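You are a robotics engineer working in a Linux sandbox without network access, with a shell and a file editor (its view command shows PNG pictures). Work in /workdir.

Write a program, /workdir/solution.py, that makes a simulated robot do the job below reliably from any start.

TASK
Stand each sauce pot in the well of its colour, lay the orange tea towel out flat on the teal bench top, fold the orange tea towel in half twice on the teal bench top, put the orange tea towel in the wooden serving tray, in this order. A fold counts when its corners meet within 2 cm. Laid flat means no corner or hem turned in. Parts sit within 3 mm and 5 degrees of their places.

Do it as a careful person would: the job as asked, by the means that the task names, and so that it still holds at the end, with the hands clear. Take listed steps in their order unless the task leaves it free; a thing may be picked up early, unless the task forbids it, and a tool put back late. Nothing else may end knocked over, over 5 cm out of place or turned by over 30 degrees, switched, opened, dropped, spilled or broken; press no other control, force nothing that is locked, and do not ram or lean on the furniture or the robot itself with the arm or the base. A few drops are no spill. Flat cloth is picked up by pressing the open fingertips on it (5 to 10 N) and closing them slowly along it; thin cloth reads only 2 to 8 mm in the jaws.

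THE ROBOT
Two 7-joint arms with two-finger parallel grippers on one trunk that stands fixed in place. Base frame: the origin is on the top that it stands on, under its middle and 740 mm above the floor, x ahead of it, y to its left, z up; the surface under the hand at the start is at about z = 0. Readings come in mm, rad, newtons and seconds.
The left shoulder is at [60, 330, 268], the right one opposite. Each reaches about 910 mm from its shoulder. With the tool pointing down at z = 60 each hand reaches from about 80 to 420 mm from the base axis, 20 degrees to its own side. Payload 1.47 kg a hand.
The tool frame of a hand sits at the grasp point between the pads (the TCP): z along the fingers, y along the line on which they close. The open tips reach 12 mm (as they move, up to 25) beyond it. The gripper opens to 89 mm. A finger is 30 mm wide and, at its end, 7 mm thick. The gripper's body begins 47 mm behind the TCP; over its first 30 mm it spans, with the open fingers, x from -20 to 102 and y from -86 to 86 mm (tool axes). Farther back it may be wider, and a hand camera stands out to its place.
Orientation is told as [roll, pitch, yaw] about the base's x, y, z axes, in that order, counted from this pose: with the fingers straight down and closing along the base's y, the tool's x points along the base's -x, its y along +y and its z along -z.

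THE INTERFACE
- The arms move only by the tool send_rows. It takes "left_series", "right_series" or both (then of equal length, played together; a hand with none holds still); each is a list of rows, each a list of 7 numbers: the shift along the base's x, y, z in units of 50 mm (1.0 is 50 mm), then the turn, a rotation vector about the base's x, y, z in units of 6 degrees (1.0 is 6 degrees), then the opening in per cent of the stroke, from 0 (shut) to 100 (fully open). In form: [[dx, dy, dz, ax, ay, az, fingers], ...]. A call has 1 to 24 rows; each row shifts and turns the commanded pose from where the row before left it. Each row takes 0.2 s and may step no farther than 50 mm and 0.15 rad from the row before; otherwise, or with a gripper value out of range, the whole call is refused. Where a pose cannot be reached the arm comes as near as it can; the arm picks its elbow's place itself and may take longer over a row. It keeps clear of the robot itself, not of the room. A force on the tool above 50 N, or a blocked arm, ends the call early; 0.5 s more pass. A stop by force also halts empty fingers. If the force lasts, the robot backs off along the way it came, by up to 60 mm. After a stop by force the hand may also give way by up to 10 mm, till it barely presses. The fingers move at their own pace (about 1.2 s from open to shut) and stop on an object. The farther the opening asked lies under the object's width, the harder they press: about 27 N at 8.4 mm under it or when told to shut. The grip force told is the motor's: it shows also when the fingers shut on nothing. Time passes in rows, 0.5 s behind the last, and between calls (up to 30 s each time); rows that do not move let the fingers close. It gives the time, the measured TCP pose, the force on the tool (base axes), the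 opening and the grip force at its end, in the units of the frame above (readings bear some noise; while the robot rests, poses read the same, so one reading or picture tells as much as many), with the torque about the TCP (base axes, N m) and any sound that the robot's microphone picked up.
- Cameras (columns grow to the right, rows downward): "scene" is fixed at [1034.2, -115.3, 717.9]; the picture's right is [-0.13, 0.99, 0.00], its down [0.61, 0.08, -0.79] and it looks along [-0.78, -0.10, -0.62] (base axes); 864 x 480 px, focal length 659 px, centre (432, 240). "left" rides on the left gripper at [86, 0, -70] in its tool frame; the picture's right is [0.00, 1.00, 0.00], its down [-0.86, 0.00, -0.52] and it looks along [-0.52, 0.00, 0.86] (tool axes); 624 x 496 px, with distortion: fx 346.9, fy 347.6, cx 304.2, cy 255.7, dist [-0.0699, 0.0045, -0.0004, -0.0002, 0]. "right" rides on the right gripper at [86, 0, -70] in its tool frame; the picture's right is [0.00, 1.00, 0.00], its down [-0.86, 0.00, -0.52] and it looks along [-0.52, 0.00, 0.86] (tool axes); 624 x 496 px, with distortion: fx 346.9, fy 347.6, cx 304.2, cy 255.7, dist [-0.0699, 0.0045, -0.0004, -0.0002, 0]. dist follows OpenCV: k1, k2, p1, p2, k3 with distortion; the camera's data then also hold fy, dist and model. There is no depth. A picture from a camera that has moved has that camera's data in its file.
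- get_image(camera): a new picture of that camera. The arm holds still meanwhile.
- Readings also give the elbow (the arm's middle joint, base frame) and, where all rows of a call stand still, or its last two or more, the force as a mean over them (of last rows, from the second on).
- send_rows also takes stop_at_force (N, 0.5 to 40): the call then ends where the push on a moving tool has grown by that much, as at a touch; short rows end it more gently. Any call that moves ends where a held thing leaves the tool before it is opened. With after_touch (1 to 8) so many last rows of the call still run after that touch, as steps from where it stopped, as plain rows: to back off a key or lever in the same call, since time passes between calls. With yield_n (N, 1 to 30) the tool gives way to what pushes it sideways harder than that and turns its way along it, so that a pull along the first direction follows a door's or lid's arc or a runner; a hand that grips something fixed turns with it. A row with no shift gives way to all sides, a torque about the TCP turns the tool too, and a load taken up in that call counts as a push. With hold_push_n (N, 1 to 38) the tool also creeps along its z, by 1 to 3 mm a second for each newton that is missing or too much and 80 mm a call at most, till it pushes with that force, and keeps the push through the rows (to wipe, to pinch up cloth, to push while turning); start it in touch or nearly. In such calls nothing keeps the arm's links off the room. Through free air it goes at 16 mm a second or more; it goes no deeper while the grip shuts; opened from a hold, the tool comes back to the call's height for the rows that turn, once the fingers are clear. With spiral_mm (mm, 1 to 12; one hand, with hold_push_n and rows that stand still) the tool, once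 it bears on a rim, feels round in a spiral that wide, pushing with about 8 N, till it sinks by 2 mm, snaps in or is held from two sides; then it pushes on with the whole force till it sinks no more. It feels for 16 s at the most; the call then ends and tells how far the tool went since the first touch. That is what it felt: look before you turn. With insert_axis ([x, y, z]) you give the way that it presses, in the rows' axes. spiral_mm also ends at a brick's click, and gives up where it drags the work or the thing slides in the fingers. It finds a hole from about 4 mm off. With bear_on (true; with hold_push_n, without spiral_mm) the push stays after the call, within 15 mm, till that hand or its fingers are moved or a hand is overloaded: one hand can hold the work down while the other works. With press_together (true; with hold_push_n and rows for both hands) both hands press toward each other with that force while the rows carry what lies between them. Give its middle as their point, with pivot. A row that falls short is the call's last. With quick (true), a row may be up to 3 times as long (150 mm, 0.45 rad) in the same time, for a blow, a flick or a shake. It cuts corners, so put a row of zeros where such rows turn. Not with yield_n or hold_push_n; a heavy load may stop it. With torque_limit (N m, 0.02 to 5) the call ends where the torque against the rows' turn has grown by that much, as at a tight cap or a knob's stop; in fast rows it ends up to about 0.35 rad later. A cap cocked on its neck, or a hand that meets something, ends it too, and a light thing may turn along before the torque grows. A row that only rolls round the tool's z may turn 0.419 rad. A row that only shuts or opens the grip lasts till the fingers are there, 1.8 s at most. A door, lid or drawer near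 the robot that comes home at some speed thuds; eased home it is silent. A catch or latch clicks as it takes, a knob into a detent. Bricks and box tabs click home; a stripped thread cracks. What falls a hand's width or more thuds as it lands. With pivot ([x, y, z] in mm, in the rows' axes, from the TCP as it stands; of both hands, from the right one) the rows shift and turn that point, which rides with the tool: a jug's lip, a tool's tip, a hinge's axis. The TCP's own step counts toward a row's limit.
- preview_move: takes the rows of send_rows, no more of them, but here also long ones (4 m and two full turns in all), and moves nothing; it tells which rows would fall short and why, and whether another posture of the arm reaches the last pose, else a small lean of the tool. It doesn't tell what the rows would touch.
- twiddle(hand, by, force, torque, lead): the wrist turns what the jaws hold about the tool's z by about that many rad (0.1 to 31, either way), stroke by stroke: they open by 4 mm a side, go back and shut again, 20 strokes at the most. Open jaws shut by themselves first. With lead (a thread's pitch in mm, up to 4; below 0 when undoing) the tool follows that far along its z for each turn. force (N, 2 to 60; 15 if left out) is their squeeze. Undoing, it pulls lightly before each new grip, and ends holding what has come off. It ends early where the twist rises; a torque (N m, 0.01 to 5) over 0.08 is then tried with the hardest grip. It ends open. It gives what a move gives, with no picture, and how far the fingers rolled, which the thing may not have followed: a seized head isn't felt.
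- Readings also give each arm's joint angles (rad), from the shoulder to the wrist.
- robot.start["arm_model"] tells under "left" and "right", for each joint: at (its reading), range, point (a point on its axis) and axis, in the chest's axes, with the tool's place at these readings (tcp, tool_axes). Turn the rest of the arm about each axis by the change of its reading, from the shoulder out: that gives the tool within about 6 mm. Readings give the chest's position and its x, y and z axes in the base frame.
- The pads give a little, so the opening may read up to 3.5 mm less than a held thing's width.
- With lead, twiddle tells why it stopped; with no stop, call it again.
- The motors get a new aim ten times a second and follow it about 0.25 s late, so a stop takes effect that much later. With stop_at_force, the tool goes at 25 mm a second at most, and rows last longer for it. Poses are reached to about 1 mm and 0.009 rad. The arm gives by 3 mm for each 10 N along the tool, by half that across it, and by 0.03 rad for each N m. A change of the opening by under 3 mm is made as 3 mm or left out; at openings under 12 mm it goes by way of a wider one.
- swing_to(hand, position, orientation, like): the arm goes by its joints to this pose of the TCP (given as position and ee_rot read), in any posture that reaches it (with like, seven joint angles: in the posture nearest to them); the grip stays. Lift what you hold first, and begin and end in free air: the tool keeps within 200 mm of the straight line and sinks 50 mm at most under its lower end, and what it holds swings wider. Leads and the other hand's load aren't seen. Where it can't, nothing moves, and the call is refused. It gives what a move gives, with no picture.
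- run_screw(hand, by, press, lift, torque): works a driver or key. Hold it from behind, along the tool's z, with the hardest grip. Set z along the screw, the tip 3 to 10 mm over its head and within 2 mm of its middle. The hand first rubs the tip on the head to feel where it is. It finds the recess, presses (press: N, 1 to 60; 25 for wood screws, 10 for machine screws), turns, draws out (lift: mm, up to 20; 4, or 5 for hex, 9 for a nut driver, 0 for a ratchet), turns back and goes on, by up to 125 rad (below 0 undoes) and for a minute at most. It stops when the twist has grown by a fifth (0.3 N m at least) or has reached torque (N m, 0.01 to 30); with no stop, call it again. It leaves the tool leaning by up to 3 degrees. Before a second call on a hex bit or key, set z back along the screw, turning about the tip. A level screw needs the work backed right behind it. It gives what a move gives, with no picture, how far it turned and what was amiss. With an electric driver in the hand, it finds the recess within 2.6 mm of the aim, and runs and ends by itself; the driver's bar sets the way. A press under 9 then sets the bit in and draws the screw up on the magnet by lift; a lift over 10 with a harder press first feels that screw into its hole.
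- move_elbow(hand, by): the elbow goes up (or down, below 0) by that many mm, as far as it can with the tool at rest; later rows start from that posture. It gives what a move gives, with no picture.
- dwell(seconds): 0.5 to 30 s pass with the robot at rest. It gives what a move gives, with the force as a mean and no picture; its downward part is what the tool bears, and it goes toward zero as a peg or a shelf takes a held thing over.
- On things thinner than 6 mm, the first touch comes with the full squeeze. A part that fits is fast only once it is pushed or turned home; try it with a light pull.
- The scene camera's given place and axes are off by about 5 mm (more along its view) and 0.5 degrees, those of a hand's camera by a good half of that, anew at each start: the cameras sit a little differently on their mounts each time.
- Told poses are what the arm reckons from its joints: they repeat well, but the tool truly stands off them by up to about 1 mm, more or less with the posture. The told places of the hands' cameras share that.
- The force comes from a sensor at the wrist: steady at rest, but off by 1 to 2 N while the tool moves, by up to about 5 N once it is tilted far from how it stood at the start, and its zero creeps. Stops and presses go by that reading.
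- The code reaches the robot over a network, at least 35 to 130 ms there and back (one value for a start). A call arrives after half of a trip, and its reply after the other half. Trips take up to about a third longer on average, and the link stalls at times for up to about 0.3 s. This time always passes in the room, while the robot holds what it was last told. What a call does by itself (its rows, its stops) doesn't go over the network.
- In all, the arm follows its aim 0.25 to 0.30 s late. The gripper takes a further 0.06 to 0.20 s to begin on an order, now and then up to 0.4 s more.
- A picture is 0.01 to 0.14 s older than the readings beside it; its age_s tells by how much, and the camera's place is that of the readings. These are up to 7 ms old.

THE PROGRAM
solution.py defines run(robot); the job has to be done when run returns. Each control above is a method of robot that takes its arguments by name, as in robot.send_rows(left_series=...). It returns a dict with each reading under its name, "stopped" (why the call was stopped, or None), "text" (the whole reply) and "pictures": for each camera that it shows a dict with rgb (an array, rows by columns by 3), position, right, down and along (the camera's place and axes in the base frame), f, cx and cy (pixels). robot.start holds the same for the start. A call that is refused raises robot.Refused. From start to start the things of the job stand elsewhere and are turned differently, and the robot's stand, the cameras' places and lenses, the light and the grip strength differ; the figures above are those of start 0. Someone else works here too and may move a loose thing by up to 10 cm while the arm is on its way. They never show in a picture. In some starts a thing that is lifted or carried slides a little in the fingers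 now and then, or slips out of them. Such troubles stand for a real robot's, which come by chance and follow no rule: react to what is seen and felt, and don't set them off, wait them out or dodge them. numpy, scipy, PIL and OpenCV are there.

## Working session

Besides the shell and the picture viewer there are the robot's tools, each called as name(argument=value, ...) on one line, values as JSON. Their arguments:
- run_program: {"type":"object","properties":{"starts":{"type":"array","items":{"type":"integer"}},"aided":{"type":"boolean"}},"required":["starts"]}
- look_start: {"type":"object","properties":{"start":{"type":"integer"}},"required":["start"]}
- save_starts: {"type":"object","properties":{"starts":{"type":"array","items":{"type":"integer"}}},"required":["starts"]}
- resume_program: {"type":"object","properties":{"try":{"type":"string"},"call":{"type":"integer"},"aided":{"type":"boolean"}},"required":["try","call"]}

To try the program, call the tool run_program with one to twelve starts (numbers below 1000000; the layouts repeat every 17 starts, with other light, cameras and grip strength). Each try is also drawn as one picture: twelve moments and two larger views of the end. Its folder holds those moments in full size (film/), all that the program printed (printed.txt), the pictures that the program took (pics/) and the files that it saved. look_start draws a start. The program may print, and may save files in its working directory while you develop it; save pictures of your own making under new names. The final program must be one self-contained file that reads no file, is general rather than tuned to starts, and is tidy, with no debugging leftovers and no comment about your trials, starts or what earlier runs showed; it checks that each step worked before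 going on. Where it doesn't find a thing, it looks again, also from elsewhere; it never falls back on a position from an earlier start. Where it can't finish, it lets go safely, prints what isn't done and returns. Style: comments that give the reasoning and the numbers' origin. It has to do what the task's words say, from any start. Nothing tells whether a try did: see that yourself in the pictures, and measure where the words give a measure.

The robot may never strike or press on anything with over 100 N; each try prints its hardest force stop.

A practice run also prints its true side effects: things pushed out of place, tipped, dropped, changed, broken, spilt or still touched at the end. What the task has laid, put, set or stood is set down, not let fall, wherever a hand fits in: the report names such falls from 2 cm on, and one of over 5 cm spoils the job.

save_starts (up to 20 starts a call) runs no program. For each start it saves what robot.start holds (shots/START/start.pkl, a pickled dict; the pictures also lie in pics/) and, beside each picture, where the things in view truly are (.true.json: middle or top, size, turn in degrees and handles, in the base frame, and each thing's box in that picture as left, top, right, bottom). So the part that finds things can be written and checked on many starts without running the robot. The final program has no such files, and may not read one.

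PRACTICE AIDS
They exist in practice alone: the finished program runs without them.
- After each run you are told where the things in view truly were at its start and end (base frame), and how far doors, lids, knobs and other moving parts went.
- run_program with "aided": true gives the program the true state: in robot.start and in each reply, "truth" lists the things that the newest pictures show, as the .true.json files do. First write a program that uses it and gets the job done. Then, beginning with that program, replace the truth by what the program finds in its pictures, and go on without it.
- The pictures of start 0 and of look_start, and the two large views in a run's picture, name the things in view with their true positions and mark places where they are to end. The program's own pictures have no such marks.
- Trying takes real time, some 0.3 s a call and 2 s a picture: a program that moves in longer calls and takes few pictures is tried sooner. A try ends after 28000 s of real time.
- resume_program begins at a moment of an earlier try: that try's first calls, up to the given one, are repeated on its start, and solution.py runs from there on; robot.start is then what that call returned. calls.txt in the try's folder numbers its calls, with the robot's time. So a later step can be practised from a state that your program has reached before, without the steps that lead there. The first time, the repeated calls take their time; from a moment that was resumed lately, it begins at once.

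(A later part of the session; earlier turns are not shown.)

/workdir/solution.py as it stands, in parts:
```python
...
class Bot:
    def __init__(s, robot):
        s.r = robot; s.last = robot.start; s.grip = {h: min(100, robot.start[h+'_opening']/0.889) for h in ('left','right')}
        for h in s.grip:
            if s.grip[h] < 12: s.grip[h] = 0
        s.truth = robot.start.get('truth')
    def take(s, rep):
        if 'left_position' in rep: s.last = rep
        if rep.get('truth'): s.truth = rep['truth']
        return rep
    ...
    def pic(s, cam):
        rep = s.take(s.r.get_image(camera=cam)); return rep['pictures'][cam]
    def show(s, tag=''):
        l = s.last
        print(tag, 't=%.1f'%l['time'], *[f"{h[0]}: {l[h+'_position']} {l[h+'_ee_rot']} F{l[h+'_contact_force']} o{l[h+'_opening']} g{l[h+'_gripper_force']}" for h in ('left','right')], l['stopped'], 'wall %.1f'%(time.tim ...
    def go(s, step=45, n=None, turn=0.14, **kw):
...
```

View /workdir/runs/002_start2/film.png

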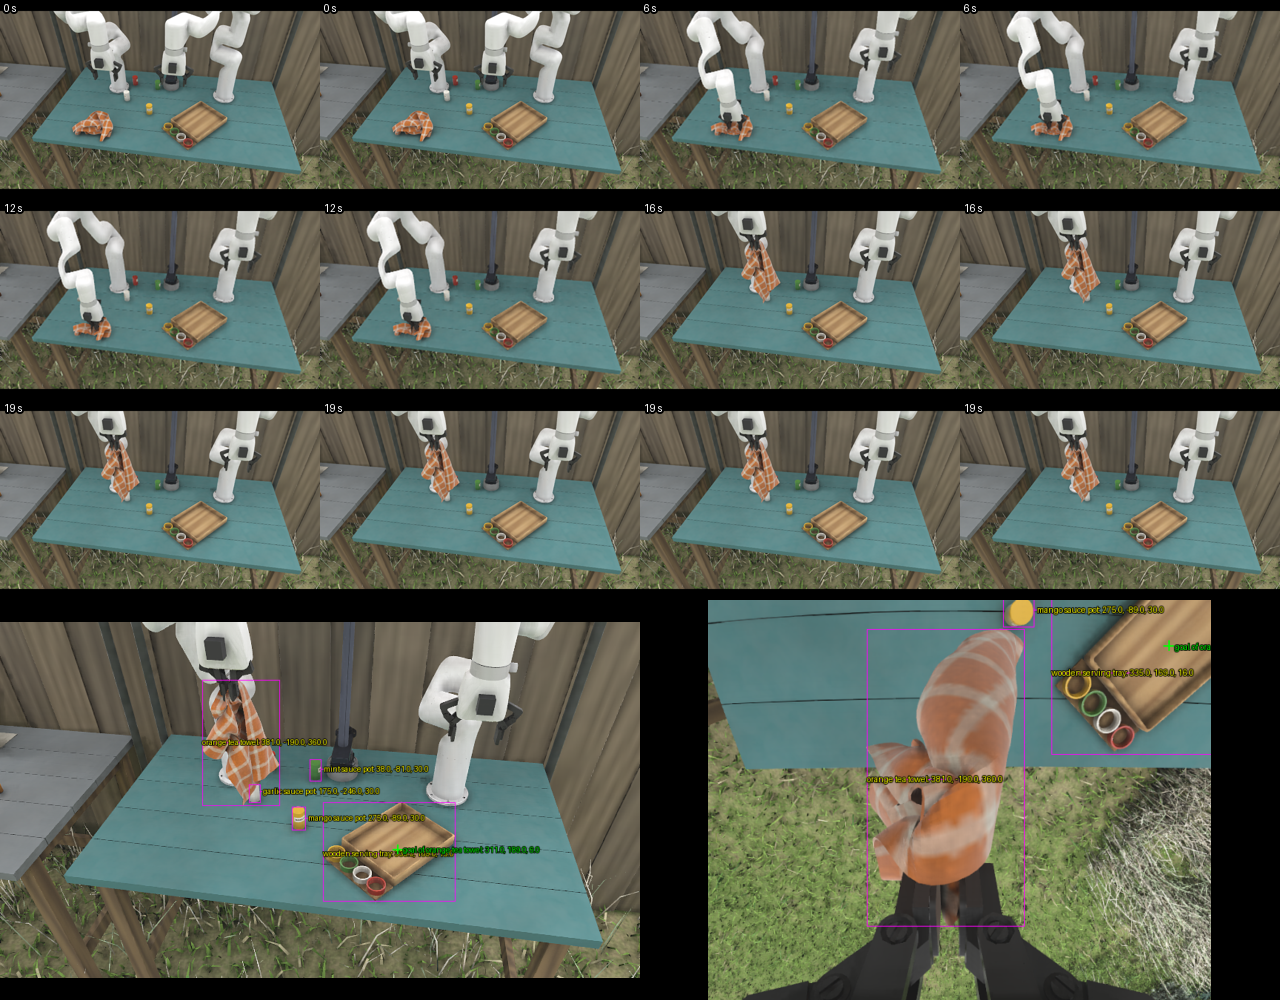

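```bash
cd /workdir; cat > dev/mont.py <<'EOF'
import sys, cv2, numpy as np, os
def mont(out, files, cols=2, scale=1.0):
    ims=[]
    for f in files:
        im=cv2.imread(f) if isinstance(f,str) else f
        if scale!=1: im=cv2.resize(im,None,fx=scale,fy=scale,interpolation=cv2.INTER_AREA if scale<1 else cv2.INTER_CUBIC)
        if isinstance(f,str): cv2.putText(im,'/'.join([p for p in f.split('/') if p not in('runs','pics')])[:-4],(4,14),0,0.45,(0,255,255),1)
        ims.append(im)
    H=max(i.shape[0] for i in ims); W=max(i.shape[1] for i in ims)
    rows=(len(ims)+cols-1)//cols
    o=np.zeros((rows*H,cols*W,3),np.uint8)
    for k,i in enumerate(ims): o[k//cols*H:k//cols*H+i.shape[0],k%cols*W:k%cols*W+i.shape[1]]=i
    cv2.imwrite(out,o)
if __name__=='__main__':
    mont(sys.argv[1],sys.argv[4:],int(sys.argv[2]),float(sys.argv[3]))
EOF
python3 dev/mont.py v/a.png 2 1 runs/002_start2/pics/00[249]_right.png runs/002_start2/pics/013_scene.png
```

```text
(no output)
```

View /workdir/v/a.png

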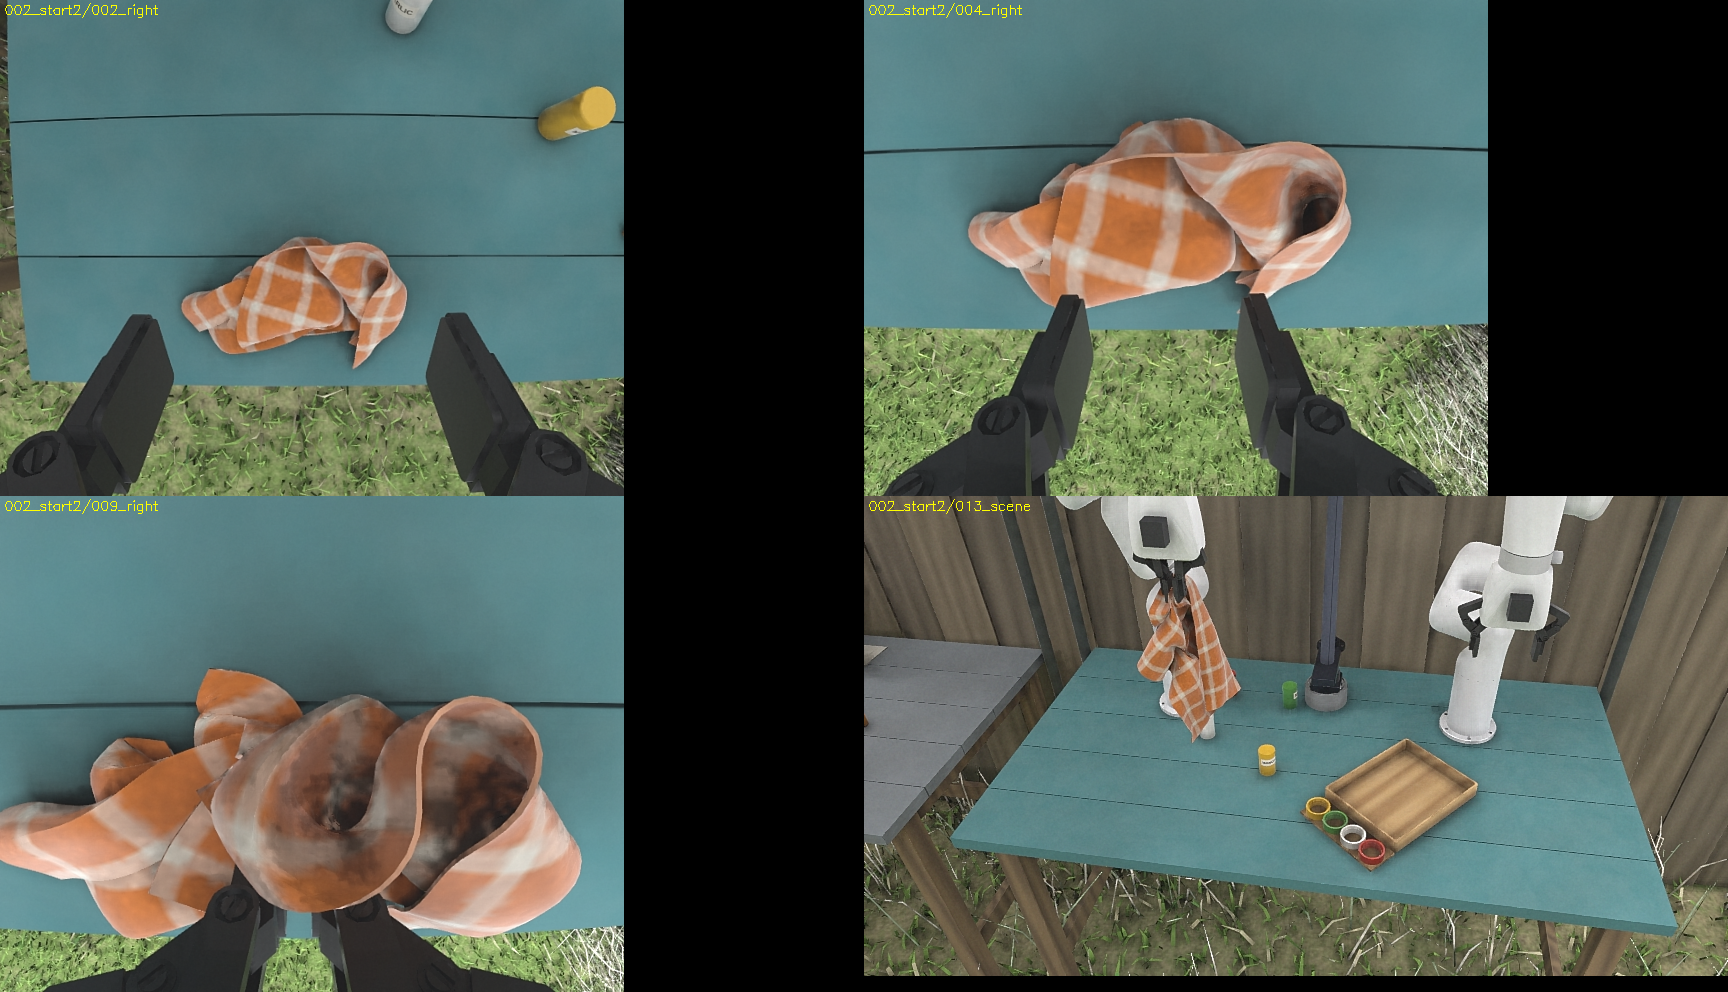

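```bash
cd /workdir; which gcc cc g++ clang; python3 -c "import numba" ; pip list 2>/dev/null | head -30; free -g | head -2
cat > dev/p0_core.py <<'EOF'
import itertools

import cv2
import numpy as np
from scipy import ndimage, optimize
from scipy.spatial.transform import Rotation

HANDS = ("left", "right")
UP = np.array([0.0, 0.0, 1.0])
TOOL_DOWN = np.diag([-1.0, 1.0, -1.0])   # tool axes at roll = pitch = yaw = 0
STROKE = 89.0                            # mm between the fully open fingers


class GiveUp(Exception):
    """A step cannot be finished; the message says what is not done."""


# ----------------------------------------------------------------- geometry

def unit(v):
    return np.asarray(v, float) / max(np.linalg.norm(v), 1e-9)


def dist(a, b):
    return float(np.linalg.norm(np.subtract(a, b)))


def heading(v):
    return float(np.degrees(np.arctan2(v[1], v[0])))


def direction(degrees):
    return np.array([np.cos(np.radians(degrees)), np.sin(np.radians(degrees))])


def left_of(v):
    return np.array([-v[1], v[0]])


def wrap(degrees):
    return (degrees + 180.0) % 360.0 - 180.0


def at(xy, z):
    return np.array([xy[0], xy[1], z], float)


class Pose:
    """A tool pose: the TCP, the yaw in degrees, and the lean, a level vector that
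    tells whither and by how many degrees the fingers point away from straight down.
    At yaw 0 the camera is on the -x side and looks toward +x."""

    def __init__(self, p, yaw, lean=(0.0, 0.0)):
        self.p, self.yaw, self.lean = np.array(p, float), float(yaw), np.array(lean, float)

    @classmethod
    def of(cls, p, axes):
        level = -np.degrees(np.arccos(np.clip(-axes[2, 2], -1, 1))) * unit(-axes[:2, 2])
        upright = cls(p, 0.0, level).axes.T @ axes
        return cls(p, -heading(upright[:2, 0]), level)

    @property
    def axes(self):
        tilt = Rotation.from_rotvec([self.lean[1], -self.lean[0], 0.0], degrees=True)
        return (tilt * Rotation.from_euler("z", self.yaw, degrees=True)).as_matrix() @ TOOL_DOWN

    def moved(self, shift):
        return Pose(self.p + shift, self.yaw, self.lean)

    def to(self, p):
        return Pose(p, self.yaw, self.lean)

    def toward(self, other, s):
        return Pose(self.p + s * (other.p - self.p), self.yaw + s * (other.yaw - self.yaw),
                    self.lean + s * (other.lean - self.lean))


class View:
    """One picture with its camera model."""

    def __init__(self, picture, mount=np.zeros(6)):
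        self.picture = picture
        self.rgb = np.ascontiguousarray(picture["rgb"])
        told = np.array([picture[k] for k in ("right", "down", "along")], float).T
        # `mount` is how far the camera truly sits off its told place, in its own axes.
        self.origin = np.array(picture["position"], float) + told @ mount[:3]
        self.axes = told @ Rotation.from_rotvec(mount[3:], degrees=True).as_matrix()
        self.K = np.array([[picture["f"], 0, picture["cx"]],
                           [0, picture.get("fy", picture["f"]), picture["cy"]], [0, 0, 1.0]])
        self.lens = np.array(picture.get("dist", np.zeros(5)), float)

    def project(self, points):
        """Pixels of base-frame points; far outside the picture for those not in front."""
        points = np.asarray(points, float)
        c = (points.reshape(-1, 3) - self.origin) @ self.axes
        x, y = (c[:, :2] / np.maximum(c[:, 2:], 1e-3)).T
        r2 = np.minimum(x * x + y * y, 3.0)   # the lens polynomial holds only in the picture
        k1, k2, p1, p2, k3 = self.lens[:5]
        radial = 1 + r2 * (k1 + r2 * (k2 + r2 * k3))
        u = x * radial + 2 * p1 * x * y + p2 * (r2 + 2 * x * x)
        v = y * radial + 2 * p2 * x * y + p1 * (r2 + 2 * y * y)
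        pixels = np.c_[u, v] * self.K[[0, 1], [0, 1]] + self.K[:2, 2]
        pixels[c[:, 2] < 1] = -1e4
        return np.clip(pixels, -1e4, 1e4).reshape(points.shape[:-1] + (2,))

    def rays(self, pixels):
        flat = cv2.undistortPoints(np.asarray(pixels, float).reshape(-1, 1, 2), self.K, self.lens)
        rays = np.c_[flat.reshape(-1, 2), np.ones(len(flat))] @ self.axes.T
        return rays / np.linalg.norm(rays, axis=1, keepdims=True)

    def on_level(self, pixels, z):
        """x, y where the pixels' rays meet the level plane at height z."""
        rays = self.rays(pixels)
        reach = (z - self.origin[2]) / np.minimum(rays[:, 2:], -1e-3)
        return (self.origin + rays * reach)[:, :2].reshape(np.shape(pixels))

    def sample(self, image, points, outside=0):
        """The image's values at base-frame points given as an array rows x columns x 3."""
        pixels = self.project(points).astype(np.float32)
        return cv2.remap(image, pixels[..., 0], pixels[..., 1], cv2.INTER_LINEAR,
                         borderValue=outside)


# ------------------------------------------------------------------- motion

class Arms:
    """Both arms: keeps the latest readings and turns way points into rows."""

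    ROW_TURN = 0.14   # rad; the interface allows 0.15 a row

    def __init__(self, robot):
        self.robot, self.now = robot, robot.start
        model = robot.start["arm_model"]
        chest = np.array(robot.start["chest position"], float)
        self.shoulder = {h: chest + model[h]["point"][0] for h in HANDS}
        # The two arms count their joints about the upright in opposite senses.
        self.sense = {h: np.sign(model[h]["axis"][0][2]) for h in HANDS}
        self.gap = {h: float(robot.start[h + "_opening"]) for h in HANDS}
        self.mount = {camera: np.zeros(6) for camera in HANDS + ("scene",)}

    def note(self, reply):
        self.now = {**self.now, **reply}
        return reply

    def bearing(self, hand, p):
        return heading(np.subtract(p[:2], self.shoulder[hand][:2]))

    def twist(self, hand, pose):
        """The wrist's turn from the middle of its range, where the camera is on the
        side away from the shoulder. The joint ends at 175 degrees either way."""
        return wrap(pose.yaw - self.bearing(hand, pose.p) - 180.0)

    def pose(self, hand):
        """The measured pose, its yaw counted on through the wrist joint's turn."""
        axes = Rotation.from_euler("xyz", self.now[hand + "_ee_rot"]).as_matrix() @ TOOL_DOWN
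        pose = Pose.of(self.now[hand + "_position"], axes)
        joint = -self.sense[hand] * np.degrees(self.now[hand + "_joint angles"][6])
        near = self.bearing(hand, pose.p) + 180.0 + joint
        pose.yaw = near + wrap(pose.yaw - near)
        return pose

    def opening(self, hand):
        return float(self.now[hand + "_opening"])

    def force(self, hand):
        return np.array(self.now[hand + "_contact_force"], float)

    def rows(self, paths, step):
        """Rows through the way points, the hands keeping in time with each other.
        Every yaw is reached the way round that does not cross the wrist's stop."""
        here = {h: self.pose(h) for h in paths}
        series = {h: [] for h in paths}
        for k in range(max(map(len, paths.values()))):
            there, count = {}, 1
            for h, path in paths.items():
                goal = path[min(k, len(path) - 1)]
                yaw = self.bearing(h, goal.p) + 180.0 + self.twist(h, goal)
                there[h] = Pose(goal.p, yaw, goal.lean)
                turn = np.radians(np.hypot(yaw - here[h].yaw, dist(goal.lean, here[h].lean)))
                count = max(count, int(np.ceil(dist(goal.p, here[h].p) / step)),
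                            int(np.ceil(turn / self.ROW_TURN)))
            for h in paths:
                way = [here[h].toward(there[h], s) for s in np.linspace(0, 1, count + 1)]
                for a, b in zip(way, way[1:]):
                    turn = Rotation.from_matrix(b.axes @ a.axes.T).as_rotvec(degrees=True)
                    series[h].append([*((b.p - a.p) / 50.0), *(turn / 6.0), self.percent(h)])
            here = there
        return {h: np.array(rows).tolist() for h, rows in series.items()}

    def percent(self, hand):
        return float(np.clip(100.0 * self.gap[hand] / STROKE, 0.0, 100.0))

    def send(self, series, **options):
        """Plays rows, 24 to a call; returns why they were stopped, or None."""
        for k in range(0, max(map(len, series.values())), 24):
            part = {h + "_series": rows[k:k + 24] for h, rows in series.items()}
            stopped = self.note(self.robot.send_rows(**part, **options))["stopped"]
            if stopped:
                return stopped
        return None

    def move(self, paths, step=48.0, **options):
        paths = {h: [p] if isinstance(p, Pose) else list(p) for h, p in paths.items()}
        return self.send(self.rows(paths, step), **options)

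    def grip(self, gaps):
        self.gap.update(gaps)
        return self.send({h: [[0.0] * 6 + [self.percent(h)]] for h in gaps})

    def look(self, camera):
        reply = self.note(self.robot.get_image(camera=camera))
        return View(reply["pictures"][camera], self.mount[camera])

    def swing(self, hand, pose):
        """Goes by the joints to a plain posture: elbow up, wrist near its middle."""
        turn = self.sense[hand] * np.radians([self.bearing(hand, pose.p), -self.twist(hand, pose)])
        like = [turn[0], -0.2, 0.0, 1.9, 0.0, 1.4, turn[1]]
        angles = Rotation.from_matrix(pose.axes @ TOOL_DOWN.T).as_euler("xyz")
        self.note(self.robot.swing_to(hand=hand, position=pose.p.tolist(),
                                      orientation=angles.tolist(), like=[float(a) for a in like]))
EOF
cat > dev/dbg.py <<'EOF'
import time as _time, pickle as _pickle
_T0 = _time.time()
def show(a, tag=''):
    l = a.now
    print(tag, 't=%.1f' % l['time'], *[f"{h[0]}: {l[h+'_position']} yaw{a.pose(h).yaw:.0f} lean{np.round(a.pose(h).lean).tolist()} F{l[h+'_contact_force']} o{l[h+'_opening']} g{l[h+'_gripper_force']}" for h in HANDS], l['stopped'], 'wall %.0f' % (_time.time()-_T0), flush=True)
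def truth(a, name):
    t = a.now.get('truth') or []
    r = [x for x in t if name in x['name']]
    return r[0] if r else None
EOF
cat > dev/e1.py <<'EOF'
def run(robot):
    a = Arms(robot)
    T = {n: truth(a, n) for n in ('chilli','garlic','mint','mango','wooden','towel')}
    show(a,'start')
    for h in HANDS:
        s = 1 if h=='left' else -1
        try:
            a.swing(h, Pose([400, s*300, 420], 180, (10,0)))
        except robot.Refused as e: print('refused', e)
        show(a,'swing'); print(a.now[h+'_joint angles'])
    for h in HANDS: a.look(h)
    a.look('scene')
    for n in ('chilli','garlic','mint','mango'):
        if T[n] is None: continue
        c = T[n]['centre'][:2]
        for h in HANDS:
            r = dist(c, a.shoulder[h][:2])
            if r > 720: continue
            if not(r<200 or c[0]<120): continue
            for tw in (0, 60, -60, 120,-120):
                goal = Pose(at(c, 60), a.bearing(h,c)+180+tw)
                rows = a.rows({h:[goal.moved(UP*150), goal]}, 150)[h]
                if len(rows)>24: 
                    rows = rows[:24]
                t = robot.preview_move(**{h+'_series': rows})
                print(n, c, h, int(r), tw, len(rows), t['text'][:300])
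    print(t)
    c = np.array(T['wooden']['centre'])
    yaw = T['wooden']['yaw']
    w = c[:2] + 122*direction(yaw+90)
    for tw in (0,90):
        a.move({'left': Pose(at(w,200), a.bearing('left',w)+180+tw)}); show(a,'wells'); a.look('left')
    a.move({'left': Pose([400,300,420],180)})
    c = np.array(T['towel']['centre'])
    a.gap['right']=50
    a.move({'right':[Pose(at(c,150),180), Pose(at(c,35),180)]}); show(a,'down')
    a.grip({'right':0}); show(a,'shut'); print(a.now['text'])
    a.move({'right':[Pose(at(c,480),180)]}); show(a,'up')
EOF
cat dev/p0_core.py dev/dbg.py dev/e1.py > solution.py
```

```text
               total        used        free      shared  buff/cache   available
Mem:               3           0           3           0           0           3
which: no gcc in (/usr/local/sbin:/usr/local/bin:/usr/sbin:/usr/bin:/sbin:/bin)
which: no cc in (/usr/local/sbin:/usr/local/bin:/usr/sbin:/usr/bin:/sbin:/bin)
which: no g++ in (/usr/local/sbin:/usr/local/bin:/usr/sbin:/usr/bin:/sbin:/bin)
which: no clang in (/usr/local/sbin:/usr/local/bin:/usr/sbin:/usr/bin:/sbin:/bin)
Traceback (most recent call last):
  File "<string>", line 1, in <module>
    import numba
ModuleNotFoundError: No module named 'numba'
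```

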